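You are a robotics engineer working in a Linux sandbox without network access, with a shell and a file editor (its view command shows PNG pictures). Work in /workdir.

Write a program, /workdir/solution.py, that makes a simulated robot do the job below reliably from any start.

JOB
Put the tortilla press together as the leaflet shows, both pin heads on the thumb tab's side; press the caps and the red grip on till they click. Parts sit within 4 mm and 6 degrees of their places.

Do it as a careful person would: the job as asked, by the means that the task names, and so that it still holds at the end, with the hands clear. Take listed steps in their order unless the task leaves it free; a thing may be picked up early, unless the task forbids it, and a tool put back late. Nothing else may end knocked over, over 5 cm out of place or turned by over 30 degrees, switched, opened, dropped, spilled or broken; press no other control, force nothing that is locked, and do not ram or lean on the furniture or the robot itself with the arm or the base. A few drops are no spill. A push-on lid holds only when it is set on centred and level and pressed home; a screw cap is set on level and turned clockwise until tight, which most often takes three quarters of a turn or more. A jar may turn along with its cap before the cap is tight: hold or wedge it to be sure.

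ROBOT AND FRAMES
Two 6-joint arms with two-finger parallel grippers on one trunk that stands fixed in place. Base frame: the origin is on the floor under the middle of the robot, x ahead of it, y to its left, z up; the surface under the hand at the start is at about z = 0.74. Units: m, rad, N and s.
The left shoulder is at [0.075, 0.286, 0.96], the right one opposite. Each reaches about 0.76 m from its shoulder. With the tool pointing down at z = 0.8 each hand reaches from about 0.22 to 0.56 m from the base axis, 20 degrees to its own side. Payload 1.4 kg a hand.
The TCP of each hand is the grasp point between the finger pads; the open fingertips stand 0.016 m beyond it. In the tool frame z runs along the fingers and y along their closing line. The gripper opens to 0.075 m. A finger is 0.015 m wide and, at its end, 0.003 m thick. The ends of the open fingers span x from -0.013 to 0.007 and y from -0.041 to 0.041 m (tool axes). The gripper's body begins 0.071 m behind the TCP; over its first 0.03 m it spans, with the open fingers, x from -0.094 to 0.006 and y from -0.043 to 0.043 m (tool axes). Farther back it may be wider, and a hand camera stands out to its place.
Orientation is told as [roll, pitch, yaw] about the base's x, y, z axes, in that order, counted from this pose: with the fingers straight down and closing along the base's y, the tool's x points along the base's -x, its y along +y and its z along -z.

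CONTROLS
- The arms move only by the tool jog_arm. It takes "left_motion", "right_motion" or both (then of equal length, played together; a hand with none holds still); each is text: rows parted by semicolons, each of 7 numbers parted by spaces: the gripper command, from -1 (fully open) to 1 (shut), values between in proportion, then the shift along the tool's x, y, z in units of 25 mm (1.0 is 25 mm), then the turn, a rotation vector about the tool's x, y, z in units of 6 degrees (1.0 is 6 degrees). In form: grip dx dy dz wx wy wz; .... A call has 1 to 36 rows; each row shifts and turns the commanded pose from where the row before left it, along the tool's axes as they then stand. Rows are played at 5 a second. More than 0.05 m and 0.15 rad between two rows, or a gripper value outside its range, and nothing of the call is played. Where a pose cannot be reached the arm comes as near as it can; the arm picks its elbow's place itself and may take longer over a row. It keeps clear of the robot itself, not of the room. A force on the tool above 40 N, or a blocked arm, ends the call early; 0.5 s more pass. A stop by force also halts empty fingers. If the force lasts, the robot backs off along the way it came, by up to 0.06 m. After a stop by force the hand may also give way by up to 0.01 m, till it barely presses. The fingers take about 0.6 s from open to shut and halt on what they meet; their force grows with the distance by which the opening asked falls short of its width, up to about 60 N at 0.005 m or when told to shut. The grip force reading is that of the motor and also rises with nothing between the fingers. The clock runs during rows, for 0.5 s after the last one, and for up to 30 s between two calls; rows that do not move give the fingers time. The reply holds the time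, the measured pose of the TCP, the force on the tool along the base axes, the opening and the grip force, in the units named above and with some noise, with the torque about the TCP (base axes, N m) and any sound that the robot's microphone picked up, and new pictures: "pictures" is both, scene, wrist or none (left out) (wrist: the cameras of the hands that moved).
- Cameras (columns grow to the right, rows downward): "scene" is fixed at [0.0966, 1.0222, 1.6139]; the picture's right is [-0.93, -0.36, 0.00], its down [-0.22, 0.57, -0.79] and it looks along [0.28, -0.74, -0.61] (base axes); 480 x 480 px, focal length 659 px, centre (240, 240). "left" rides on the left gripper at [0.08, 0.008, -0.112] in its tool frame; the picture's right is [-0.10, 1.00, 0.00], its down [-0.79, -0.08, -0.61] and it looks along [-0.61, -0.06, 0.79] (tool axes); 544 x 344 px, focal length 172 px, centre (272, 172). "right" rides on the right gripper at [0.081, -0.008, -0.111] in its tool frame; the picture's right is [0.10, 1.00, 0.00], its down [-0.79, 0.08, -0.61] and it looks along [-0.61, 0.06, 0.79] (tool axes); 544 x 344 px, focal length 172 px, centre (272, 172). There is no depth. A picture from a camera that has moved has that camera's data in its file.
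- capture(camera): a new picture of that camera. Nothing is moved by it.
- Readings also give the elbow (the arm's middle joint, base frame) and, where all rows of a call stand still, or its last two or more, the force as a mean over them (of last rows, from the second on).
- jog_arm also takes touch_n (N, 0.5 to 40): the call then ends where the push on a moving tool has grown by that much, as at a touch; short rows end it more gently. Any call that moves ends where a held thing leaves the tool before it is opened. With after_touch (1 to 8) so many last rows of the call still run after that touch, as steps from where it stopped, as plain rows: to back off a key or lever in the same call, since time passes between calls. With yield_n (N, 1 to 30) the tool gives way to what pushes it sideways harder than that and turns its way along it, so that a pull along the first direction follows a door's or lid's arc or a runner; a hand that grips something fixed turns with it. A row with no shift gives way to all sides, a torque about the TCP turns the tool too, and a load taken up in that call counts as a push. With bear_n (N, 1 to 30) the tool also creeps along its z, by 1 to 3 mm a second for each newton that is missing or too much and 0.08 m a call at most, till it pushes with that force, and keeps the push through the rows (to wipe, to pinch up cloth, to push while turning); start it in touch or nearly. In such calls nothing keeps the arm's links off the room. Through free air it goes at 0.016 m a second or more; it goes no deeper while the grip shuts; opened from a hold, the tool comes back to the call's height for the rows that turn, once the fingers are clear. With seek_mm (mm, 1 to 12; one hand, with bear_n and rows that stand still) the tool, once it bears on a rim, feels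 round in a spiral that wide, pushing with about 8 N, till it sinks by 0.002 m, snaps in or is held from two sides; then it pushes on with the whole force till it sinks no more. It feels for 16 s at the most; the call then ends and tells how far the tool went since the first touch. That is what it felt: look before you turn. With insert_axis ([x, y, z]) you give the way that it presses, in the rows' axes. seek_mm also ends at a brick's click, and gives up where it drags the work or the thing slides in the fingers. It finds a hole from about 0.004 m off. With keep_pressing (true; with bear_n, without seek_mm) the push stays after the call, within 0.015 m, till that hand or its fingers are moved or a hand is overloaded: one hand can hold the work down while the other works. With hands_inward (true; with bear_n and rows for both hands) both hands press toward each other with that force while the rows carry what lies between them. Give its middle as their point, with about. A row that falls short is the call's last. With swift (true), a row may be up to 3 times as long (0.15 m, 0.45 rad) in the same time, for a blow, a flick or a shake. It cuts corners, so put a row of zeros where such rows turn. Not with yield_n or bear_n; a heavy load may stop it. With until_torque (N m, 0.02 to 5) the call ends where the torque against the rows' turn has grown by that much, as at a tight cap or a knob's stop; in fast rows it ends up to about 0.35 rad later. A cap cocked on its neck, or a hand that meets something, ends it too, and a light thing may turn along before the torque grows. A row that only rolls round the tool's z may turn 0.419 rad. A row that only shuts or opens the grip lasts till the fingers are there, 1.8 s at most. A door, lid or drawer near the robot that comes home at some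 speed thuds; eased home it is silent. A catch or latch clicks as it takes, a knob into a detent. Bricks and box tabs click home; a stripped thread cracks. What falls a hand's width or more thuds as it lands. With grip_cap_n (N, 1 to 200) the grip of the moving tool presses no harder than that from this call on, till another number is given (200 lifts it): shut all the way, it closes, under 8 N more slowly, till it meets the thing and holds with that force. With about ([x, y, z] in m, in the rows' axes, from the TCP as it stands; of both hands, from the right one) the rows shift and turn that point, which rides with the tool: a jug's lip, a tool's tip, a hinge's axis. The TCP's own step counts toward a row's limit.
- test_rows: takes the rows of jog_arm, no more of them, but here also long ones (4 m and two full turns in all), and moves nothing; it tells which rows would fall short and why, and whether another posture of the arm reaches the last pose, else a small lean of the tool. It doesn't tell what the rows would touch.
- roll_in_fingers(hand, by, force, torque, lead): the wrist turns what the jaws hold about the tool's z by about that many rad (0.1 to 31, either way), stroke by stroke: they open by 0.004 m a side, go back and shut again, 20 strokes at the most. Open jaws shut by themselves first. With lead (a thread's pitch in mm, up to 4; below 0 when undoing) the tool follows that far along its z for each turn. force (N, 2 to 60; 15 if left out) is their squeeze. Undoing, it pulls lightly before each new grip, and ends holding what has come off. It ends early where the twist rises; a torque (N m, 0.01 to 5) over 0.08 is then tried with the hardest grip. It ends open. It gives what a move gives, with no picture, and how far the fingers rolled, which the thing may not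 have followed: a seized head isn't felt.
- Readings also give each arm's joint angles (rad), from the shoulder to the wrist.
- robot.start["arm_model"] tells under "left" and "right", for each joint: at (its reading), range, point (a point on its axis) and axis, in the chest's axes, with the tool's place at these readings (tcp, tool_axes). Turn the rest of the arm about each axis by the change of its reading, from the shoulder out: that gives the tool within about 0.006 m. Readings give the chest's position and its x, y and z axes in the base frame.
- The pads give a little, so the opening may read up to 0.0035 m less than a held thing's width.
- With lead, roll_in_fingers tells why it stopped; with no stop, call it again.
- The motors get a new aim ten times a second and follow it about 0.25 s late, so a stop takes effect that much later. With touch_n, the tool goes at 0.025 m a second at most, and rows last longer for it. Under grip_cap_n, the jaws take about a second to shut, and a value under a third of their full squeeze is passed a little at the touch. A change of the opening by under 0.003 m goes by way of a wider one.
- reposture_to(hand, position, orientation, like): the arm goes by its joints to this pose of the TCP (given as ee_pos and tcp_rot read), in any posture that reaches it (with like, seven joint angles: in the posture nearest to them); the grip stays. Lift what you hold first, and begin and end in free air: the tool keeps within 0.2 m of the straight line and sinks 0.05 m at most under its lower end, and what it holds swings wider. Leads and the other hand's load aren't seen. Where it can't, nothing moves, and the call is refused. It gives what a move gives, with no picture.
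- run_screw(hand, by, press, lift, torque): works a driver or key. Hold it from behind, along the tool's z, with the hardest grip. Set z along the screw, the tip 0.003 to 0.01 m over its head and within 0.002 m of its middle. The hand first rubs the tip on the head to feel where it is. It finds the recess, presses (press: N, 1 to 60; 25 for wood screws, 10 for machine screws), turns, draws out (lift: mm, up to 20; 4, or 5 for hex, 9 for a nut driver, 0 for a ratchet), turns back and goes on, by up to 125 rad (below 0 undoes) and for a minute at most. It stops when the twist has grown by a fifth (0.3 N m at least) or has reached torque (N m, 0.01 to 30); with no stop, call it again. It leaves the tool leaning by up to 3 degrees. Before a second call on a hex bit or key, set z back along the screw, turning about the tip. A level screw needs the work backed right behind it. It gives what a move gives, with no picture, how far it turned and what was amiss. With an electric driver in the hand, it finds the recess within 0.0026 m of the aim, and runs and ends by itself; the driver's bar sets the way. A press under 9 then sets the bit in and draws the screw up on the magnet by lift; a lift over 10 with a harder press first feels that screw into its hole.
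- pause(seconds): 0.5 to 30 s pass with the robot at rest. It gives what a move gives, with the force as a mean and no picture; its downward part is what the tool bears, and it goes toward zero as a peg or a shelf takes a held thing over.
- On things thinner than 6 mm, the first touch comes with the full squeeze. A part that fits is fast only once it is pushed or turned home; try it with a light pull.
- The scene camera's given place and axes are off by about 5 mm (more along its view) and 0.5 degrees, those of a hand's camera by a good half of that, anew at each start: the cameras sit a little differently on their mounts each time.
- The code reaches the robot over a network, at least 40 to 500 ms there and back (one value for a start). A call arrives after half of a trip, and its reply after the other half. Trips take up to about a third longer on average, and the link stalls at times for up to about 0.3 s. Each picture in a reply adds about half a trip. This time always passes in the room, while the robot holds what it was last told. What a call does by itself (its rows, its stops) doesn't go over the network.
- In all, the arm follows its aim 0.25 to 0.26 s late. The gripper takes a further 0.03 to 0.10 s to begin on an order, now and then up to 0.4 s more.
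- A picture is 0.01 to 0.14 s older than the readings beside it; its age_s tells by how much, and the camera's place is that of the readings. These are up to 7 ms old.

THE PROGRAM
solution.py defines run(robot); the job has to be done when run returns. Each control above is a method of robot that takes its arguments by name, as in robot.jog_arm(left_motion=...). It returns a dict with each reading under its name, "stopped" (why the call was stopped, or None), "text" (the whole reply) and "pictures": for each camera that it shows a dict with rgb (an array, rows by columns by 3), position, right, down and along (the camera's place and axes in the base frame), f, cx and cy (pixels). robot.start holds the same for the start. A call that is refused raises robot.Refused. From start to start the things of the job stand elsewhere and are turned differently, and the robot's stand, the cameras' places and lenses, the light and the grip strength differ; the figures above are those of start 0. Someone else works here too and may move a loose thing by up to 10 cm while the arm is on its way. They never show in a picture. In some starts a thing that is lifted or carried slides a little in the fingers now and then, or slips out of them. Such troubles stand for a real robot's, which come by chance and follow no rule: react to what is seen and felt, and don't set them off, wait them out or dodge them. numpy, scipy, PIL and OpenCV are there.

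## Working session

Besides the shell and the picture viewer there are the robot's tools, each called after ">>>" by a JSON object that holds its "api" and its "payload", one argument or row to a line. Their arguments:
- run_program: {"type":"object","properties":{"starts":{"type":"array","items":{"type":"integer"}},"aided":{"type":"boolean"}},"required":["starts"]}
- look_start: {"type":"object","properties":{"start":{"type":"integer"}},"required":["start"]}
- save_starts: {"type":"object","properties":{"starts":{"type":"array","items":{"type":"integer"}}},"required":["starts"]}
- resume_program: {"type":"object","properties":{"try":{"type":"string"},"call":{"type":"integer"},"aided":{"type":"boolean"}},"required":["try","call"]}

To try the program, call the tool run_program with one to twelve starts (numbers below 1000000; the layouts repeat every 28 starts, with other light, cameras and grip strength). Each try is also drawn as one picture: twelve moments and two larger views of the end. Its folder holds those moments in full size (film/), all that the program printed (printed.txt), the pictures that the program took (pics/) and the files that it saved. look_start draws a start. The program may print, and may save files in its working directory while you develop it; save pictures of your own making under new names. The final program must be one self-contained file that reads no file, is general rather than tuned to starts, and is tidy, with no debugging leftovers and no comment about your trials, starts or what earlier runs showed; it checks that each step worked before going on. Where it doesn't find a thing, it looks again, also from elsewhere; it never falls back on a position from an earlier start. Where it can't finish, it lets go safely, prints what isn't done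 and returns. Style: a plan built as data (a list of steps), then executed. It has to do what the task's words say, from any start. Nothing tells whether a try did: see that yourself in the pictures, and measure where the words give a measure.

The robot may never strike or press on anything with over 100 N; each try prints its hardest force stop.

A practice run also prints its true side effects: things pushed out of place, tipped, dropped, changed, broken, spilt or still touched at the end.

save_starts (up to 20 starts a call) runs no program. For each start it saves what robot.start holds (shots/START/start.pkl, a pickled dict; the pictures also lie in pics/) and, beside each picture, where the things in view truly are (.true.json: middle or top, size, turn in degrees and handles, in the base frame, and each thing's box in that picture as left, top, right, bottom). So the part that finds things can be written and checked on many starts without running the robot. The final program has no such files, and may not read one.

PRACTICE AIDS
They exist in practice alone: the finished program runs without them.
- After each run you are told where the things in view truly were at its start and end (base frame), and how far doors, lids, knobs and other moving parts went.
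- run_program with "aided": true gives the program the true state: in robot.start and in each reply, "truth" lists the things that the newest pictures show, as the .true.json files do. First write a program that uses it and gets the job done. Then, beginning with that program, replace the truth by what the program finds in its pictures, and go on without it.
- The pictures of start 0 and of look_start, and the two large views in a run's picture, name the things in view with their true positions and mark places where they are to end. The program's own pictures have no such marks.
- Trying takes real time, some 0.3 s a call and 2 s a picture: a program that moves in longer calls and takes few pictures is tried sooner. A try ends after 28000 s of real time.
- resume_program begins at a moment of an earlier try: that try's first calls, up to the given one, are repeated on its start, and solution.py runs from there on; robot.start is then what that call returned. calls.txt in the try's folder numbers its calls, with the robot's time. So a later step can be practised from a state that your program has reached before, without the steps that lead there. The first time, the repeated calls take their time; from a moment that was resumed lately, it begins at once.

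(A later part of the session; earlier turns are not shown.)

```bash
cd /workdir; wc -l runs/028_start0/dev.txt; cut -c1-260 runs/028_start0/dev.txt | sed -n 1,330p
```

```text
641 runs/028_start0/dev.txt
===== 0 find the parts
1 repo r p[ 455.5 -217.4  961.9] gap 75.0 F[-6.6, 0.2, -3.0]
2 jog_ r p[ 456.9 -216.9  963. ] gap 75.0 F[-6.9, -0.9, -1.9]
3 repo l p[457.3 221.7 962. ] gap 74.8 F[-5.2, 1.7, -2.6]
4 jog_ l p[458.5 223.  963.3] gap 74.8 F[-5.4, 1.7, -1.7]
   5 find l9.2/2.2 base True [513.6 -14.2 740. ] [-0.  -0.   0.2] x6
   5 find l1.2/0.2 lid True [499.4 334.6 755.6] [ 0.  -0.1  7.9] x11
   5 find l0.3/0.0 lever True [429.8 198.7 767. ] [-0.1  0.   7.6] x16
   6 find r0.3/0.0 far pin True [ 441.  -256.   756.7] [-0.  -0.   2.7] x22
   6 find r0.1/0.0 near pin True [ 498.7 -255.3  756.7] [-0.  0.  1.] x27
   6 find r0.2/0.0 far cap True [ 551.2 -230.8  757. ] [0.  0.  5.1] x32
   6 find r0.0/0.0 near cap True [ 549.1 -170.6  757. ] [-0.   0.   0.2] x37
   6 find r0.1/0.0 grip True [ 604.2 -239.   759. ] [0.  0.  1.8] x42
7 jog_ l p[459.1 222.3 963.6] gap 74.8 F[-6.0, 1.7, -1.9]
== saved 1 call 7
===== 1 draw the base within reach
> park right
8 jog_ r p[ 298.5 -432.2  931.1] gap 75.0 F[4.4, -1.0, 1.5]
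9 repo r p[ 300.9 -432.1  931. ] gap 75.0 F[1.7, -1.5, 0.8]
10 jog_ r p[ 301.1 -432.1  931. ] gap 75.0 F[0.8, -0.8, 0.9]
> grasp base
11 jog_ l p[422.2 -22.9 875.4] gap 74.8 F[1.1, 0.2, 1.8]
12 jog_ l p[422.4 -22.6 874.6] gap 74.8 F[-1.7, 1.3, 1.8]
   13 look l1.9/0.4 base 0.72 [523.7 -13.1 740. ] [-0.  0.  2.] x2
> steer left 2
14 jog_ l p[429.7 -22.6 843.4] gap 74.8 F[0.1, -0.4, 1.7]
   15 look l1.5/0.2 base 0.74 [523.7 -12.8 740. ] [-0.   0.   2.1] x1
   trim 2 calls 2.7 -> 1.0 [ 2.9 -3.8  0.3]
   18 look l0.3/0.1 base 0.73 [523.7 -12.8 740. ] [-0.   0.   2.1] x1
< steer 1.2
> steer left 1.6
19 jog_ l p[426.6 -19.5 801.5] gap 74.8 F[-1.4, 0.7, 1.8]
   20 look l2.6/0.4 base 0.81 [523.4 -12.8 740. ] [-0.   0.   2.2] x1
   trim 5 calls 5.4 -> 1.3 [ 4.8 -5.2 -1.1]
   26 look l2.8/0.3 base 0.81 [523.5 -12.8 740. ] [-0.   0.   2.2] x1
   trim 1 calls 3.6 -> 0.3 [ 5.6 -4.5 -1.6]
   28 look l0.3/0.1 base 0.80 [523.5 -12.8 740. ] [-0.   0.   2.2] x1
< steer 0.3
29 jog_ l p[428.2 -22.6 807.8] gap 61.9 F[7.2, -6.4, -0.9]
30 jog_ l p[428.8 -21.8 806.9] gap 61.9 F[2.7, -2.0, -0.9]
   31 look l0.0/0.0 base 0.78 H[-76.9  -0.1  86.5] [-180.   -15.  -179.9] x1
32 jog_ l p[261.   -6.1 806.8] gap 61.9 F[7.7, -4.2, 0.4]
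33 jog_ l p[255.1  -5.8 807. ] gap 61.9 F[7.6, -2.1, 0.2]
34 jog_ l p[254.1  -5.4 806.1] gap 61.9 F[2.6, 4.0, -0.6]
> release base 75
35 jog_ l p[257.9  -4.8 806.7] gap 61.9 F[2.7, -0.4, -0.5]
36 jog_ l p[257.8  -4.8 806.7] gap 75.1 F[0.7, -0.8, 0.2]
> withdraw left
37 jog_ l p[255.4  -3.2 880.7] gap 75.1 F[-0.6, 0.6, -1.8]
   38 look l1.2/0.2 base 0.71 [354.5   1.7 740. ] [0.  0.  0.3] x2
39 jog_ l p[255.   -2.5 880.9] gap 75.1 F[1.1, 1.4, -1.9]
== saved 2 call 39
===== 2 lay the lid into the low fork
> grasp lid
40 jog_ l p[512.1 334.5 852.8] gap 75.1 F[0.4, -0.8, 1.3]
41 jog_ l p[513.1 334.  852.6] gap 36.1 F[-2.5, -0.7, 1.6]
   42 look l2.0/0.4 lid 0.78 [498.4 335.6 756. ] [-0.   0.1  9.6] x2
> steer left 2
43 jog_ l p[514.8 338.3 811. ] gap 36.1 F[0.5, -0.1, 2.7]
   44 look l1.6/0.2 lid 0.68 [498.2 336.  756.3] [0.1 0.2 9.6] x2
   trim 1 calls 3.0 -> 1.3 [ 1.  -0.2  2.9]
   46 look l0.5/0.2 lid 0.69 [498.1 336.3 756.6] [0.2 0.3 9.6] x1
< steer 1.8
> steer left 1.6
47 jog_ l p[513.5 339.8 784. ] gap 36.1 F[0.6, -0.9, 1.4]
   48 look l0.2/0.1 lid 0.63 [498.  336.3 756.7] [0.2 0.3 9.6] x2
   trim 0 calls 0.9 -> 0.9 [ 0.6 -0.9  1.4]
   49 look l0.1/0.1 lid 0.63 [497.9 336.4 756.7] [0.3 0.3 9.6] x1
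< steer 1.4
50 jog_ l p[513.3 339.8 785.4] gap 15.6 F[1.1, -2.2, 6.3]
51 jog_ l p[513.5 339.5 786.4] gap 15.6 F[-0.5, -0.7, 0.4]
   52 look l0.0/0.0 lid 0.66 H[15.1  0.1 25.2] [-179.7  -14.5 -179.9] x1
53 jog_ l p[514.2 339.3 787.7] gap 15.6 F[-3.4, -0.1, -5.1]
54 jog_ l p[513.  338.9 839.3] gap 15.6 F[-1.0, -1.0, -8.5]
   55 look l0.0/0.0 lid 0.62 H[14.4  0.3 25.1] [-179.8  -15.6 -179.9] x2
56 jog_ r p[ 495.1 -135.4  816.3] gap 75.0 F[0.3, 0.0, 1.4]
   57 look r3.8/0.1 base 0.85 [355.2   2.  740. ] [-0.   0.   0.4] x1
58 jog_ l p[365.   -3.8 868.2] gap 15.6 F[0.8, -0.5, -3.5]
   60 look l1.8/0.6 r0.9/0.3 lid 0.62/0.69 ~[ 1.1  0.5 78.3] [-0.5 -0.2 -0.1] H[14.1  0.2 25. ] [-179.8  -15.3 -179.9] | base 0.76/0.85 [354.4   1.8 740. ] [-0.  -0.   0.4] x2
> steer left 2.5
61 jog_ l p[362.6  -2.4 849.1] gap 15.6 F[0.6, 0.4, -3.1]
   63 look l0.3/0.1 r0.1/0.1 lid 0.63/0.67 ~[-0.9  2.8 59.1] [0.1 0.1 0.3] H[14.1  0.2 25. ] [-179.8  -15.4 -179.9] | base 0.73/0.87 [354.4   1.7 740. ] [-0.  -0.   0.4] x1
   trim 2 calls 2.9 -> 2.1 [-2.1  1.6 -7.5]
   67 look l1.8/0.4 r0.2/0.1 lid 0.64/0.68 ~[-2.8  0.8 56.6] [ 0.3 -0.1  0.1] H[14.1  0.2 25. ] [-179.8  -15.4 -179.9] | base 0.74/0.87 [354.5   1.7 740. ] [-0.  -0.   0.4] x1
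< steer 3.3
> steer left 1.3
68 jog_ l p[365.6  -9.5 819.6] gap 15.6 F[-4.3, 6.3, -4.9]
   70 look l1.9/0.4 r1.6/0.4 lid 0.60/0.69 ~[ 2.4 -1.3 30.8] [9.1 0.1 0.5] H[14.1  0.2 24.9] [-179.8  -15.4 -180. ] | base 0.75/0.86 [354.2   2.6 740. ] [-0.   0.   0.2] x1
   trim 3 calls 6.4 -> 0.7 [ 4.3 -5.5 -6.1]
   75 look l1.4/0.1 r0.7/0.2 lid 0.61/0.74 ~[-1.5  4.1 30.9] [10.4 -0.1  0. ] H[14.1  0.2 24.9] [-179.8  -15.4 -180. ] | base 0.68/0.88 [354.2   2.6 740. ] [-0.   0.   0.2] x2
   trim 7 calls 2.1 -> 1.1 [-3.1  2.7 -4.2]
   84 look l1.2/0.1 r0.2/0.2 lid 0.61/0.76 ~[-1.6  2.6 34.7] [10.2 -0.2 -0.1] H[14.1  0.2 24.9] [-179.8  -15.4  180. ] | base 0.77/0.87 [354.3   2.6 740. ] [-0.   0.   0.2] x1
   trim 3 calls 2.0 -> 0.7 [-0.5 -1.1 -2.3]
   89 look l1.1/0.3 r0.6/0.1 lid 0.61/0.76 ~[-2.6  3.6 31.7] [10.1  0.3  0.2] H[14.1  0.2 24.9] [-179.8  -15.5  180. ] | base 0.64/0.86 [354.2   2.6 740. ] [-0.   0.   0.2] x2
< steer 1.7
90 jog_ l p[362.5  -3.1 815.3] gap 15.6 F[-0.2, -0.6, -2.6]
   92 look l0.5/0.3 r0.1/0.1 lid 0.61/0.72 ~[-2.8  2.8 26.9] [10.2 -0.1 -0.3] H[14.1  0.2 24.9] [-179.8  -15.4  180. ] | base 0.71/0.84 [354.2   2.6 740. ] [-0.   0.   0.2] x1
93 jog_ l p[362.5  -3.  810.2] gap 15.6 F[-1.4, -0.6, -2.4]
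   95 look l0.4/0.2 r0.1/0.0 lid 0.62/0.71 ~[-2.7  3.  21.5] [10.2 -0.  -0.2] H[14.1  0.2 24.9] [-179.8  -15.4  180. ] | base 0.77/0.86 [354.2   2.6 740. ] [-0.   0.   0.2] x1
96 jog_ l p[363.6  -8.9 807.9] gap 15.6 F[-4.4, 6.1, -4.7]
   98 look l3.1/0.4 r0.5/0.1 lid 0.61/0.59 ~[-0.3  1.1 18.6] [10.4  0.5  0.7] H[14.3  0.1 24.8] [-179.7  -15.6 -180. ] | base 0.70/0.84 [354.1   2.7 740. ] [-0. -0. -0.] x2
99 jog_ l p[361.8  -2.7 799.2] gap 15.6 F[4.0, -5.0, -6.8]
   101 look l2.8/0.2 r0.9/0.2 lid 0.63/0.65 ~[-4.   1.   7.8] [ 1.2 -0.4 -0.4] H[14.2  0.  25. ] [-179.9  -15.2 -180. ] | base 0.68/0.86 [353.9   3.5 740.1] [ 0. -0.  0.] x2
> steer left 1.5
   trim 4 calls 3.1 -> 1.2 [ 1.5 -1.  -7.8]
   107 look l0.8/0.3 r0.8/0.1 lid 0.64/0.61 ~[-3.1  0.3  7.9] [-0.2  0.2 -0.2] H[14.2  0.  25. ] [ 180.   -15.2 -179.9] | base 0.74/0.86 [353.9   3.5 740.1] [ 0. -0. -0.] x1
   trim 1 calls 2.0 -> 1.1 [-2.4  2.8 -6.2]
   110 look l0.9/0.4 r0.2/0.0 lid 0.64/0.64 ~[-0.3 -0.2 10.5] [-0.5 -0.5  0.1] H[14.2  0.  25. ] [ 180.   -15.3 -179.9] | base 0.72/0.86 [353.9   3.4 740.1] [ 0.  -0.1 -0. ] x1
< steer 2.0
> steer left 1.0
   trim 10 calls 6.5 -> 0.9 [-1.8  0.9  1.8]
   122 look l1.9/0.3 r1.5/0.2 lid 0.65/0.66 ~[2.6 2.  5.9] [-0.3 -1.4  0.9] H[13.6 -0.1 25.5] [179.7 -14.  179.9] | base 0.66/0.85 [353.5   3.5 740.1] [ 0.  -0.1 -0.4] x2
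   trim 12 calls 4.0 -> 1.4 [-2.9  3.4 -0.6]
   136 look l0.6/0.7 r0.7/0.1 lid 0.69/0.59 ~[ 2.9 -0.1  6.7] [-0.7 -1.9 -0.1] H[13.2 -0.1 25.8] [179.5 -12.8 180. ] | base 0.61/0.84 [352.3   3.4 740.1] [ 0.1  0.  -0.2] x3
< steer 4.3
137 jog_ l p[366.6  -3.7 793.6] gap 16.0 F[-5.6, 4.9, 5.0]
   139 look l2.2/0.4 r0.5/0.1 lid 0.67/0.67 ~[2.7 1.3 6.3] [ 0.2 -1.3  0.2] H[13.1 -0.2 25.9] [179.5 -12.6 180. ] | base 0.69/0.87 [352.2   3.5 740.1] [ 0.1  0.  -0.2] x1
> steer left 1.0
   trim 12 calls 3.9 -> 2.7 [-1.7  2.7  3.5]
   153 look l1.7/0.3 r0.5/0.1 lid 0.63/0.67 ~[2.6 1.2 6. ] [ 0.1 -0.8  0.3] H[13.  -0.2 25.9] [ 179.4  -12.3 -180. ] | base 0.66/0.84 [352.2   3.5 740.1] [ 0.1  0.  -0.2] x1
   trim 12 calls 3.6 -> 2.6 [0.3 1.3 3.3]
   167 look l0.8/0.2 r0.0/0.0 lid 0.64/0.66 ~[2.6 1.2 6. ] [ 0.3 -0.7  0.2] H[12.9 -0.2 26. ] [ 179.4  -12.2 -180. ] | base 0.68/0.83 [352.2   3.5 740.1] [ 0.1  0.  -0.1] x1
< steer 3.5
168 jog_ l p[365.   -5.9 793.1] gap 16.0 F[-0.6, 3.3, 8.5]
   170 look l0.5/0.2 r0.1/0.0 lid 0.64/0.66 ~[2.6 1.4 6. ] [ 0.3 -0.9  0.3] H[12.9 -0.2 26. ] [ 179.4  -12.  -180. ] | base 0.68/0.83 [352.3   3.5 740.2] [ 0.1  0.  -0.1] x1
> steer left 1.0
   trim 12 calls 3.6 -> 3.8 [-0.7  2.9  4.4]
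   184 look l0.3/0.1 r0.5/0.1 lid 0.64/0.69 ~[2.5 1.3 6.1] [ 0.3 -0.8  0.3] H[12.9 -0.2 26.1] [ 179.4  -11.9 -180. ] | base 0.66/0.84 [352.3   3.5 740.2] [ 0.1  0.  -0.1] x1
   trim 12 calls 3.6 -> 3.8 [1.9 1.  5.5]
   198 look l0.4/0.0 r0.2/0.0 lid 0.64/0.70 ~[2.4 1.3 6.2] [ 0.4 -0.8  0.2] H[12.8 -0.3 26.1] [ 179.4  -11.9 -180. ] | base 0.63/0.84 [352.3   3.5 740.2] [ 0.1  0.  -0.1] x1
< steer 3.5
199 jog_ l p[365.   -5.7 793.3] gap 16.0 F[-1.4, 1.8, 7.8]
   201 look l0.3/0.1 r0.1/0.0 lid 0.65/0.69 ~[2.3 1.4 6. ] [ 0.4 -0.8  0.3] H[12.8 -0.3 26.1] [ 179.4  -11.8 -180. ] | base 0.66/0.84 [352.3   3.5 740.2] [ 0.1  0.  -0.1] x1
> steer left 1.0
   trim 12 calls 3.5 -> 3.5 [-1.6  2.7  5.9]
   215 look l0.4/0.1 r0.2/0.0 lid 0.63/0.69 ~[2.4 1.3 6.3] [ 0.4 -0.7  0.3] H[12.8 -0.3 26.1] [ 179.4  -11.7 -180. ] | base 0.66/0.84 [352.3   3.5 740.2] [ 0.1  0.  -0.1] x1
   trim 12 calls 3.6 -> 3.5 [-0.2  2.6  5.6]
   229 look l0.1/0.1 r0.1/0.0 lid 0.64/0.70 ~[2.3 1.3 6.1] [ 0.3 -0.7  0.3] H[12.8 -0.3 26.1] [ 179.4  -11.7 -180. ] | base 0.67/0.83 [352.3   3.5 740.2] [ 0.1  0.  -0.1] x1
< steer 3.5
230 jog_ l p[365.1  -6.1 793.2] gap 16.0 F[-0.3, 2.9, 8.3]
   232 look l0.5/0.1 r0.0/0.0 lid 0.72/0.69 ~[2.5 1.7 6.7] [ 0.3 -1.8  0.5] H[12.4 -0.4 26.7] [179.3 -10.5 179.9] | base 0.69/0.87 [352.3   3.7 740.2] [ 0.1  0.  -0.3] x2
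233 jog_ l p[366.6  -4.5 794.5] gap 16.0 F[-2.8, 2.9, -0.1]
   235 look l2.3/0.3 r0.1/0.0 lid 0.72/0.57 ~[2.3 2.6 6.6] [ 0.3 -1.7  0.8] H[12.3 -0.5 26.7] [179.3 -10.5 179.9] | base 0.67/0.84 [352.4   3.7 740.2] [ 0.1  0.  -0.3] x3
> release lid 36 base
236 jog_ l p[367.3  -3.9 794.6] gap 16.0 F[-1.3, 0.9, -0.3]
237 jog_ l p[367.   -4.2 794.6] gap 35.8 F[0.3, 0.2, 0.7]
> withdraw left
238 jog_ l p[368.2  -4.2 877.7] gap 35.8 F[-0.1, -0.4, -1.5]
   240 look l2.8/1.1 r0.7/0.1 lid 0.77/0.58 ~[0.8 0.3 7.7] [ 0.3 -2.1 -0.3] | base 0.66/0.82 [352.6   3.7 740.2] [ 0.1  0.  -0.2] x1
!! 240 lay the lid into the low fork: the lid's hole is not in line with the fork's
> recover
> withdraw left
241 jog_ l p[368.   -2.8 881.3] gap 35.8 F[-0.7, 0.6, -2.6]
> withdraw right
242 jog_ r p[ 495.4 -137.6  887.4] gap 75.0 F[-0.1, -0.6, -2.8]
> grasp lid
243 jog_ l p[366.3  -0.9 864.9] gap 35.8 F[-0.5, 1.3, 1.5]
244 jog_ l p[366.2  -0.9 864.7] gap 35.8 F[-1.7, 2.5, 1.5]
   245 look l1.8/0.0 lid 0.78 ~[ 0.5 -0.1  7.5] [ 0.3 -2.1 -0.4] x1
> steer left 2
246 jog_ l p[369.9  -4.7 818.6] gap 35.8 F[0.8, -0.3, 2.2]
   247 look l1.0/0.2 lid 0.72 ~[ 0.5 -0.2  7.5] [ 0.3 -2.1 -0.5] x2
   trim 1 calls 3.0 -> 1.2 [-0.4  1.4  1.1]
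   249 look l0.8/0.2 lid 0.70 ~[ 0.5 -0.2  7.4] [ 0.3 -2.1 -0.5] x1
< steer 1.9
> steer left 1.6
250 jog_ l p[367.8  -5.2 794.6] gap 35.8 F[0.1, -0.6, 2.0]
   251 look l0.7/0.2 lid 0.67 ~[ 0.5 -0.2  7.5] [ 0.3 -2.1 -0.5] x1
   trim 1 calls 2.3 -> 1.3 [0.5 0.5 1.6]
   253 look l0.5/0.1 lid 0.69 ~[ 0.5 -0.2  7.5] [ 0.3 -2.1 -0.5] x1
< steer 0.9
254 jog_ l p[366.3  -4.9 793.5] gap 15.6 F[-0.3, 0.8, 4.6]
255 jog_ l p[367.4  -3.7 794.1] gap 15.6 F[-1.6, 1.8, -0.4]
   256 look l0.0/0.0 lid 0.62 ~[2.  0.9 8.2] [-0.  -2.2 -0.3] H[14.  -0.2 25.4] [ 179.9  -12.9 -180. ] x2
257 jog_ l p[367.9  -4.3 795. ] gap 15.6 F[0.5, 1.2, -5.6]
258 jog_ l p[367.7  -4.  848.6] gap 15.6 F[1.1, -0.6, -8.0]
   259 look l0.0/0.0 lid 0.68 ~[ 1.9  1.4 62.4] [ 0.3 -1.8 -0.3] H[13.9 -0.2 25.2] [179.9 -12.9 179.9] x1
260 jog_ r p[ 495.5 -138.8  818.4] gap 75.0 F[-2.6, 0.5, 1.9]
   261 look r1.3/0.3 base 0.83 [352.9   3.3 740.2] [ 0.1  0.  -0.3] x1
262 jog_ l p[365.6  -6.3 866.1] gap 15.6 F[0.2, 0.2, -3.6]
   264 look l1.5/0.7 r0.5/0.0 lid 0.68/0.74 ~[ 0.4 -2.3 76.6] [-0.5 -0.1 -0.2] H[13.8 -0.2 25.1] [179.8 -12.8 179.9] | base 0.71/0.85 [352.9   3.4 740.2] [ 0.1  0.  -0.3] x1
> steer left 2.5
265 jog_ l p[362.4  -5.  850.4] gap 15.6 F[-0.1, -0.2, -1.9]
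   267 look l0.9/0.2 r0.0/0.0 lid 0.68/0.67 ~[-2.9 -1.4 61.1] [-0.3 -0.1 -0.1] H[13.9 -0.1 25.2] [179.9 -13.  179.8] | base 0.70/0.87 [352.9   3.6 740.2] [ 0.1  0.  -0.2] x2
   trim 2 calls 2.4 -> 1.3 [-2.1  2.4 -6.2]
   271 look l1.6/0.2 r0.4/0.1 lid 0.70/0.71 ~[-2.5  0.  57.2] [-0.1  0.1  0.1] H[13.9 -0.1 25.2] [179.9 -13.  179.8] | base 0.64/0.84 [353.    3.6 740.2] [ 0.1  0.  -0.2] x2
< steer 2.6
> steer left 1.3
272 jog_ l p[365.8  -7.2 815.4] gap 15.6 F[-5.0, 5.8, -4.7]
   274 look l2.5/0.4 r1.0/0.2 lid 0.68/0.67 ~[ 1.9  1.8 26.4] [9.1 0.5 0.9] H[13.9 -0.1 25.2] [179.9 -13.  179.8] | base 0.70/0.87 [352.7   4.1 740.2] [ 0.1  0.  -0.4] x2
   trim 3 calls 7.5 -> 0.6 [ 5.3 -4.8 -6.4]
   279 look l1.3/0.3 r0.6/0.1 lid 0.68/0.71 ~[-1.6  3.1 31.3] [10.3  0.  -0. ] H[13.9 -0.1 25.2] [179.9 -13.  179.8] | base 0.71/0.86 [352.6   4.  740.2] [ 0.1  0.1 -0.4] x1
   trim 12 calls 1.6 -> 2.1 [-3.6  3.6 -5.6]
   293 look l0.6/0.3 r0.4/0.2 lid 0.68/0.73 ~[-2.9  4.1 31.9] [10.4  0.1  0.1] H[13.9 -0.1 25.2] [179.9 -13.  179.8] | base 0.73/0.83 [352.6   4.1 740.2] [ 0.1  0.1 -0.4] x1
   trim 2 calls 1.9 -> 0.6 [ 0.3 -1.5 -5.3]
   297 look l0.8/0.1 r0.2/0.1 lid 0.68/0.75 ~[-3.   3.6 32. ] [10.3  0.2 -0.1] H[13.8 -0.1 25.2] [179.9 -13.1 179.8] | base 0.68/0.83 [352.7   4.1 740.2] [ 0.1  0.1 -0.4] x2
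< steer 1.8
298 jog_ l p[366.   -6.9 818.3] gap 15.6 F[-0.3, -1.2, -1.5]
   300 look l1.4/0.2 r0.1/0.0 lid 0.68/0.75 ~[ 0.2 -0.8 30.6] [ 9.5 -0.4 -0.3] H[13.8 -0.2 25.2] [179.9 -13.1 179.8] | base 0.73/0.84 [352.7   4.  740.2] [ 0.1  0.1 -0.4] x1
301 jog_ l p[363.   -3.4 810. ] gap 15.6 F[-1.4, -0.9, -3.7]
   303 look l0.4/0.2 r0.2/0.0 lid 0.68/0.70 ~[-3.   2.4 21.8] [ 9.9 -0.1 -0.2] H[13.8 -0.2 25.2] [179.9 -13.1 179.8] | base 0.62/0.85 [352.7   4.  740.2] [ 0.1  0.1 -0.4] x2
304 jog_ l p[364.7  -8.  806.2] gap 15.6 F[-4.8, 6.7, -4.2]
   306 look l2.5/0.2 r0.1/0.1 lid 0.68/0.74 ~[ 0.8  0.3 17.8] [10.4 -0.   0.4] H[13.8 -0.2 25.2] [179.9 -13.1 179.8] | base 0.69/0.84 [352.8   4.  740.2] [ 0.1  0.1 -0.4] x1
307 jog_ l p[362.9  -3.2 800.2] gap 15.6 F[4.9, -5.5, -6.0]
   309 look l2.7/0.3 r1.3/0.2 lid 0.69/0.66 ~[-3.8  1.   8.9] [ 1.  -0.1 -0.1] H[13.8 -0.2 25.2] [179.9 -13.  179.8] | base 0.72/0.85 [352.6   5.  740.1] [ 0.1  0.1 -0.5] x2
> steer left 1.5
   trim 5 calls 2.6 -> 0.8 [-0.1  0.1 -7.2]
   316 look l0.9/0.2 r0.3/0.1 lid 0.70/0.62 ~[-2.4  0.9  7.9] [-0.2  0.1  0. ] H[13.8 -0.1 25.2] [179.9 -13.  179.8] | base 0.76/0.84 [352.6   5.  740.1] [ 0.1  0.1 -0.5] x2
   trim 1 calls 1.7 -> 0.3 [-1.5  3.6 -7. ]
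   319 look l1.6/0.5 r0.2/0.0 lid 0.69/0.65 ~[-1.1  1.6  8.9] [0.  0.3 0.4] H[13.8 -0.2 25.2] [179.8 -13.  179.8] | base 0.61/0.87 [352.6   5.  740.1] [ 0.1  0.1 -0.5] x2
< steer 1.7
> steer left 1.0
   trim 9 calls 5.2 -> 1.0 [ 0.2  0.3 -6.8]
   330 look l1.5/0.5 r0.4/0.2 lid 0.69/0.63 ~[-0.3  2.3  2.1] [0.1 0.2 0.4] H[13.8 -0.2 25.2] [179.8 -13.  179.8] | base 0.65/0.78 [352.7   5.  740.1] [ 0.1  0.1 -0.5] x2
   trim 7 calls 3.0 -> 1.1 [ 2.9 -0.3 -7. ]
   339 look l1.5/0.6 r0.4/0.1 lid 0.69/0.67 ~[0.5 2.8 3.7] [0.8 0.1 0.4] H[13.8 -0.2 25.2] [179.8 -13.  179.8] | base 0.65/0.77 [352.7   5.  740.1] [ 0.1  0.1 -0.5] x1
< steer 2.9
340 jog_ l p[364.2  -5.8 793.3] gap 15.6 F[2.5, 1.0, -2.9]
   342 look l0.4/0.6 r0.1/0.0 lid 0.68/0.69 ~[-0.   3.6  1.8] [ 1.1 -0.2  0.6] H[13.8 -0.2 25.2] [179.8 -13.  179.8] | base 0.70/0.76 [352.7   5.  740.1] [ 0.1  0.1 -0.5] x1
343 jog_ l p[364.8  -3.9 792.4] gap 15.6 F[-1.3, 0.9, -1.4]
   345 look l1.8/0.2 r0.1/0.0 lid 0.69/0.70 ~[0.  3.6 1.6] [ 1.2 -0.2  0.6] H[13.7 -0.2 25.3] [179.7 -13.  179.9] | base 0.72/0.77 [352.7   5.2 740.1] [ 0.1  0.1 -0.5] x2
> release lid 36 base
346 jog_ l p[364.8  -3.9 792.4] gap 15.6 F[0.9, 0.8, 0.3]
347 jog_ l p[364.9  -3.7 792.4] gap 36.0 F[-0.2, -0.5, 0.2]
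> withdraw left
348 jog_ l p[366.   -4.1 879.8] gap 36.0 F[0.5, 0.4, -3.0]
   350 look l3.7/1.6 r0.9/0.2 lid 0.71/0.61 ~[-0.8  0.3  0.2] [ 0.6  0.1 -0.8] | base 0.81/0.86 [352.6   5.4 740. ] [-0.   0.  -0.4] x2
351 jog_ l p[365.6  -3.7 880.1] gap 36.0 F[0.3, 0.5, -2.4]
== saved 3 call 351
===== 3 push the far pin through from the thumb tab's side
> grasp far pin
352 jog_ r p[ 444.1 -230.1  840.3] gap 75.0 F[0.3, 0.8, 1.5]
353 jog_ r p[ 444.6 -230.   839.9] gap 26.7 F[-1.1, 0.0, 1.9]
   354 look r2.4/0.5 far pin 0.64 [ 437.4 -253.2  756.7] [-0.  -0.  -1.8] x2
> steer right 2
355 jog_ r p[ 442.4 -231.8  786.4] gap 26.7 F[-0.4, 0.2, 2.3]
   356 look r0.6/0.2 far pin 0.62 [ 437.9 -252.9  756.7] [-0.1 -0.  -1.5] x1
   trim 4 calls 2.0 -> 1.7 [3.5 0.9 0. ]
   361 look r1.5/0.3 far pin 0.60 [ 438.6 -252.6  756.8] [-0.1 -0.  -1.2] x1
< steer 1.9
> steer right 1.6
362 jog_ r p[ 441.8 -229.6  764.6] gap 26.7 F[0.3, -0.8, 4.4]
   363 look r1.1/0.4 far pin 0.61 [ 439.2 -252.3  756.8] [-0.1 -0.  -1. ] x1
   trim 4 calls 1.9 -> 1.4 [-3.3 -1.3  5.6]
   368 look r0.8/0.2 far pin 0.62 [ 439.7 -252.1  756.9] [-0.1 -0.  -1. ] x1
< steer 1.4
369 jog_ r p[ 444.5 -227.7  764.3] gap 6.9 F[-3.4, -1.0, 4.3]
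370 jog_ r p[ 444.7 -228.3  764.9] gap 6.9 F[-0.6, 0.3, 0.7]
   371 look r0.0/0.0 far pin 0.77 H[23.4 -0.1 -2.6] [153.8  -0.  -90. ] x1
372 jog_ r p[ 442.7 -228.1  820.8] gap 6.9 F[-0.3, -1.1, -3.1]
   373 look r0.0/0.0 far pin 0.79 H[23.2 -0.1 -2.5] [153.5  -0.  -90. ] x1
374 jog_ l p[367.2  -5.8 884.5] gap 0.1 F[2.5, -3.4, -1.1]
375 jog_ l p[426.8  69.7 824.3] gap 0.1 F[-0.9, -0.5, 2.4]
   376 look l1.1/1.2 base 0.74 [353.7   6.6 740.1] [-0.   0.   0.3] x2
377 jog_ r p[ 454.1 -103.7  801.4] gap 6.9 F[0.3, 0.3, 0.8]
   379 look l2.5/0.4 r3.4/0.8 far pin 0.77/0.70 ~[ -2.4 -82.3  23.5] [ 1.3 -0.1  0.7] H[21.  -0.1  0.2] [155.5   0.1 -89.9] | base 0.75/0.83 [354.4   5.5 740.3] [0.  0.  0.1] x2
> steer right 1.5
380 jog_ r p[ 455.8 -108.7  780.5] gap 6.9 F[-0.4, 1.2, 1.0]
   382 look l0.3/0.1 r1.3/0.2 far pin 0.73/0.77 ~[ -0.6 -87.    1.6] [-0.1 -0.1 -0.2] H[21.  -0.   0.4] [155.3   0.1 -89.8] | base 0.77/0.85 [354.3   5.4 740.2] [0.  0.  0.1] x1
   trim 4 calls 1.7 -> 0.7 [ 4.2  0.6 -0.8]
   388 look l0.2/0.1 r1.1/0.3 far pin 0.74/0.77 ~[ -0.1 -87.3  -0.9] [-0.2  0.  -0.2] H[21.  -0.   0.5] [155.3   0.1 -89.7] | base 0.77/0.82 [354.3   5.4 740.2] [0.  0.  0.1] x1
< steer 1.0
> steer right 0.8
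389 jog_ r p[ 455.1 -102.7  776.3] gap 6.9 F[-6.5, -1.8, 0.8]
   391 look l0.2/0.0 r1.9/0.1 far pin 0.79/0.77 ~[  0.  -82.9  -3.2] [-0.2  0.3 -0.1] H[20.9  0.   0.6] [155.3   0.1 -89.7] | base 0.78/0.82 [354.2   5.4 740.2] [0.  0.  0.1] x1
   trim 12 calls 5.8 -> 1.2 [1.5 0.6 1.5]
   405 look l0.1/0.2 r1.2/0.3 far pin 0.80/0.80 ~[ -1.5 -77.4   2.1] [-0.1 -0.1 -0.1] H[21.   0.   0.4] [155.2   0.2 -89.6] | base 0.74/0.84 [354.2   5.4 740.3] [0.  0.  0.1] x1
   trim 6 calls 2.6 -> 0.7 [ 0.5  1.1 -1.8]
   413 look l0.1/0.1 r1.5/0.1 far pin 0.84/0.79 ~[ -1.7 -77.   -0.7] [0.  0.2 0. ] H[21.   0.   0.5] [155.2   0.2 -89.6] | base 0.73/0.82 [354.2   5.4 740.3] [0.  0.  0.1] x1
   trim 6 calls 2.1 -> 0.6 [-2.4 -0.5 -1.8]
   421 look l0.2/0.0 r0.5/0.1 far pin 0.81/0.79 ~[  0.6 -78.    1. ] [ 0.   0.2 -0.2] H[21.   0.   0.5] [155.2   0.2 -89.5] | base 0.75/0.84 [354.2   5.4 740.3] [0.  0.  0.1] x1
   trim 6 calls 1.2 -> 0.7 [ 3.7  1.5 -0.9]
   429 look l0.2/0.1 r0.4/0.1 far pin 0.81/0.80 ~[  0.7 -77.9   1.2] [ 0.   0.1 -0.2] H[21.   0.   0.5] [155.1   0.2 -89.5] | base 0.77/0.83 [354.2   5.5 740.3] [0.1 0.  0.1] x1
< steer 1.4
> feed right 37
430 jog_ r p[456.6 -96.7 780. ] gap 6.9 F[-2.4, -2.3, -1.1]
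431 jog_ r p[457.6 -92.4 780.2] gap 6.9 F[-1.7, -2.9, 0.2]
   433 look l0.1/0.0 r1.8/0.1 far pin 0.79/0.78 ~[  1.7 -73.9   1.8] [ 0.1 -0.6  0.1] H[21.1  0.   0.3] [154.9   0.3 -89.5] | base 0.78/0.84 [354.2   5.4 740.3] [0.1 0.  0.1] x1
434 jog_ r p[456.6 -90.1 780.5] gap 6.9 F[-3.0, -2.6, -0.6]
435 jog_ r p[455.7 -89.2 778.9] gap 6.9 F[-6.2, -2.5, 0.7]
   437 look l0.1/0.0 r0.6/0.2 far pin 0.82/0.84 ~[  0.4 -72.6   0.2] [-0.7 -0.1 -0.2] H[22.1  0.1 -1. ] [154.2   0.3 -89.5] | base 0.74/0.82 [353.9   5.4 740.3] [0.1 0.  0.1] x2
438 jog_ r p[456.  -88.8 778.6] gap 6.9 F[-5.0, -3.6, 0.8]
439 jog_ r p[456.8 -85.7 777.2] gap 6.9 F[-3.5, -1.9, 0.4]
   441 look l0.1/0.0 r0.2/0.1 far pin 0.78/0.82 ~[  1.  -69.1  -0.4] [ 0.2 -0.1 -0.1] H[22.1  0.  -1. ] [154.2   0.3 -89.4] | base 0.75/0.82 [354.    5.4 740.3] [0.1 0.  0.1] x2
442 jog_ r p[456.2 -84.1 777.4] gap 6.9 F[-2.9, -2.8, 0.5]
443 jog_ r p[456.5 -80.2 777.6] gap 6.9 F[-5.6, -2.0, -0.7]
   445 look l0.1/0.0 r0.8/0.3 far pin 0.85/0.80 ~[  0.7 -64.7  -0.2] [-0.1 -0.1 -0.3] H[22.4  0.  -1.3] [154.1   0.3 -89.4] | base 0.71/0.84 [353.9   5.4 740.3] [0.1 0.  0.1] x1
446 jog_ r p[456.3 -79.2 777.8] gap 6.9 F[-4.9, -3.0, -1.5]
447 jog_ r p[456.6 -77.8 777.3] gap 6.9 F[-4.6, -3.2, 0.9]
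   449 look l0.0/0.0 r0.4/0.2 far pin 0.80/0.82 ~[  0.5 -62.7  -0.2] [ 0.3  0.  -0.2] H[22.5  0.  -1.4] [154.3   0.3 -89.4] | base 0.73/0.80 [353.9   5.4 740.3] [0.1 0.  0.1] x1
450 jog_ r p[457.1 -73.7 777.4] gap 6.9 F[-4.1, -2.4, -0.4]
451 jog_ r p[456.8 -70.9 777.6] gap 6.9 F[-4.4, -3.8, -0.6]
   453 look l0.1/0.0 r0.4/0.1 far pin 0.80/0.84 ~[  0.3 -55.6  -0.2] [ 0.2 -0.3  0.3] H[22.6  0.  -1.6] [154.4   0.3 -89.5] | base 0.71/0.82 [353.8   5.4 740.3] [0.1 0.  0.1] x1
454 jog_ r p[456.6 -69.9 778.1] gap 6.9 F[-3.8, -3.3, -0.4]
455 jog_ r p[456.2 -69.  778.8] gap 6.9 F[2.1, -0.5, -2.2]
   457 look l0.0/0.0 r0.8/0.1 far pin 0.82/0.85 ~[  0.2 -54.1  -0. ] [-0.1  0.4 -0.6] H[22.6  0.  -1.6] [154.5   0.2 -89.5] | base 0.72/0.82 [353.9   5.4 740.3] [0.1 0.  0.1] x1
458 jog_ r p[456.3 -67.3 778.2] gap 6.9 F[0.4, -1.6, -0.2]
459 jog_ r p[456.7 -65.3 778.8] gap 6.9 F[6.0, 1.3, -1.7]
   461 look l0.1/0.0 r0.7/0.1 far pin 0.85/0.87 ~[ -0.  -50.2   0.1] [ 0.3 -0.2  0.1] H[22.7  0.  -1.8] [154.6   0.2 -89.5] | base 0.76/0.82 [353.8   5.6 740.3] [0.1 0.  0.1] x1
462 jog_ r p[456.4 -64.5 778.4] gap 6.9 F[-2.3, -3.2, 0.1]
463 jog_ r p[456.4 -64.4 778.5] gap 6.9 F[-4.5, -3.5, -0.5]
   465 look l0.0/0.0 r0.7/0.1 far pin 0.85/0.87 ~[ -0.2 -49.4   0.2] [ 0.2 -0.   0.1] H[22.7  0.1 -1.9] [154.8   0.2 -89.5] | base 0.76/0.82 [353.8   5.6 740.3] [0.1 0.  0.1] x1
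466 jog_ r p[456.  -64.3 778.7] gap 6.9 F[0.4, -1.7, -2.6]
467 jog_ r p[456.2 -64.3 778.4] gap 6.9 F[-3.8, -2.2, -2.1]
   469 look l0.0/0.0 r0.5/0.0 far pin 0.84/0.88 ~[ -0.1 -49.    0.4] [ 0.1  0.1 -0. ] H[22.7  0.1 -2. ] [154.8   0.2 -89.5] | base 0.74/0.85 [353.7   5.6 740.3] [0.1 0.  0. ] x1
470 jog_ r p[456.2 -64.1 778.2] gap 6.9 F[-0.1, -1.8, -0.1]
471 jog_ r p[456.2 -64.1 778.8] gap 6.9 F[2.1, -0.8, -2.4]
   473 look l0.0/0.0 r0.4/0.1 far pin 0.85/0.87 ~[ -0.1 -48.9   0.4] [ 0.1  0.1 -0. ] H[22.7  0.1 -2. ] [154.8   0.2 -89.5] | base 0.76/0.84 [353.7   5.7 740.3] [0.1 0.  0. ] x1
474 jog_ r p[456.3 -64.2 778.3] gap 6.9 F[-4.0, -2.7, -0.2]
475 jog_ r p[456.5 -64.2 778.9] gap 6.9 F[6.1, 1.4, -1.8]
   477 look l0.0/0.0 r0.3/0.1 far pin 0.84/0.88 ~[ -0.1 -48.8   0.4] [0.1 0.  0. ] H[22.8  0.1 -2.1] [154.8   0.2 -89.5] | base 0.74/0.84 [353.7   5.6 740.3] [0.1 0.  0. ] x1
478 jog_ r p[456.5 -64.2 779. ] gap 6.9 F[-0.7, -1.9, -3.3]
479 jog_ r p[456.4 -64.3 778.3] gap 6.9 F[1.7, -0.1, -0.1]
   481 look l0.0/0.0 r0.4/0.0 far pin 0.84/0.88 ~[ -0.2 -48.8   0.4] [0.1 0.1 0. ] H[22.8  0.1 -2.2] [154.8   0.2 -89.5] | base 0.78/0.84 [353.7   5.5 740.3] [0.1 0.  0. ] x1
482 jog_ r p[456.5 -64.  779. ] gap 6.9 F[5.2, 1.5, -2.3]
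483 jog_ r p[456.8 -64.8 778.4] gap 6.9 F[-1.6, -1.0, 0.4]
   485 look l0.0/0.0 r0.3/0.1 far pin 0.85/0.87 ~[ -0.2 -48.8   0.4] [0.1 0.1 0. ] H[22.8  0.1 -2.2] [154.9   0.2 -89.5] | base 0.77/0.83 [353.8   5.5 740.3] [0.1 0.  0. ] x1
486 jog_ r p[456.6 -64.5 778.3] gap 6.9 F[3.1, 0.3, 1.2]
487 jog_ r p[456.6 -64.5 778.9] gap 6.9 F[5.1, 1.3, -1.9]
   489 look l0.0/0.0 r0.4/0.0 far pin 0.86/0.88 ~[ -0.3 -48.8   0.5] [0.1 0.1 0.1] H[22.9  0.1 -2.3] [154.9   0.2 -89.5] | base 0.76/0.84 [353.8   5.5 740.3] [0.1 0.  0. ] x1
490 jog_ r p[456.7 -64.8 778.3] gap 6.9 F[-2.3, -0.1, -0.7]
491 jog_ r p[456.7 -64.5 778.3] gap 6.9 F[6.9, 2.5, -1.6]
   493 look l0.0/0.0 r0.2/0.1 far pin 0.85/0.86 ~[ -0.3 -48.9  -0.1] [ 0.2 -0.1  0.1] H[22.9  0.1 -2.3] [154.9   0.2 -89.5] | base 0.75/0.84 [353.9   5.5 740.3] [0.1 0.  0. ] x1
494 jog_ r p[456.2 -66.  779. ] gap 6.9 F[-3.0, -2.6, -1.5]
495 jog_ r p[457.8 -68.1 779.4] gap 6.9 F[3.4, 1.8, -2.2]
   497 look l0.0/0.0 r2.1/0.2 far pin 0.86/0.88 ~[ -0.3 -50.3   0.5] [-0.4  0.   0. ] H[22.9  0.1 -2.3] [154.9   0.2 -89.6] | base 0.71/0.83 [354.    5.2 740.3] [ 0.1  0.  -0. ] x1
   499 look l0.0/0.0 r0.1/0.0 far pin 0.86/0.88 ~[ -0.3 -50.3   0.4] [-0.4  0.   0. ] H[22.9  0.1 -2.3] [154.8   0.2 -89.6] | base 0.71/0.83 [354.    5.1 740.3] [ 0.1  0.  -0. ] x1
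< feed 0.0
!! 499 push the far pin through from the thumb tab's side: the far pin sticks 50 mm before its place
> recover
```

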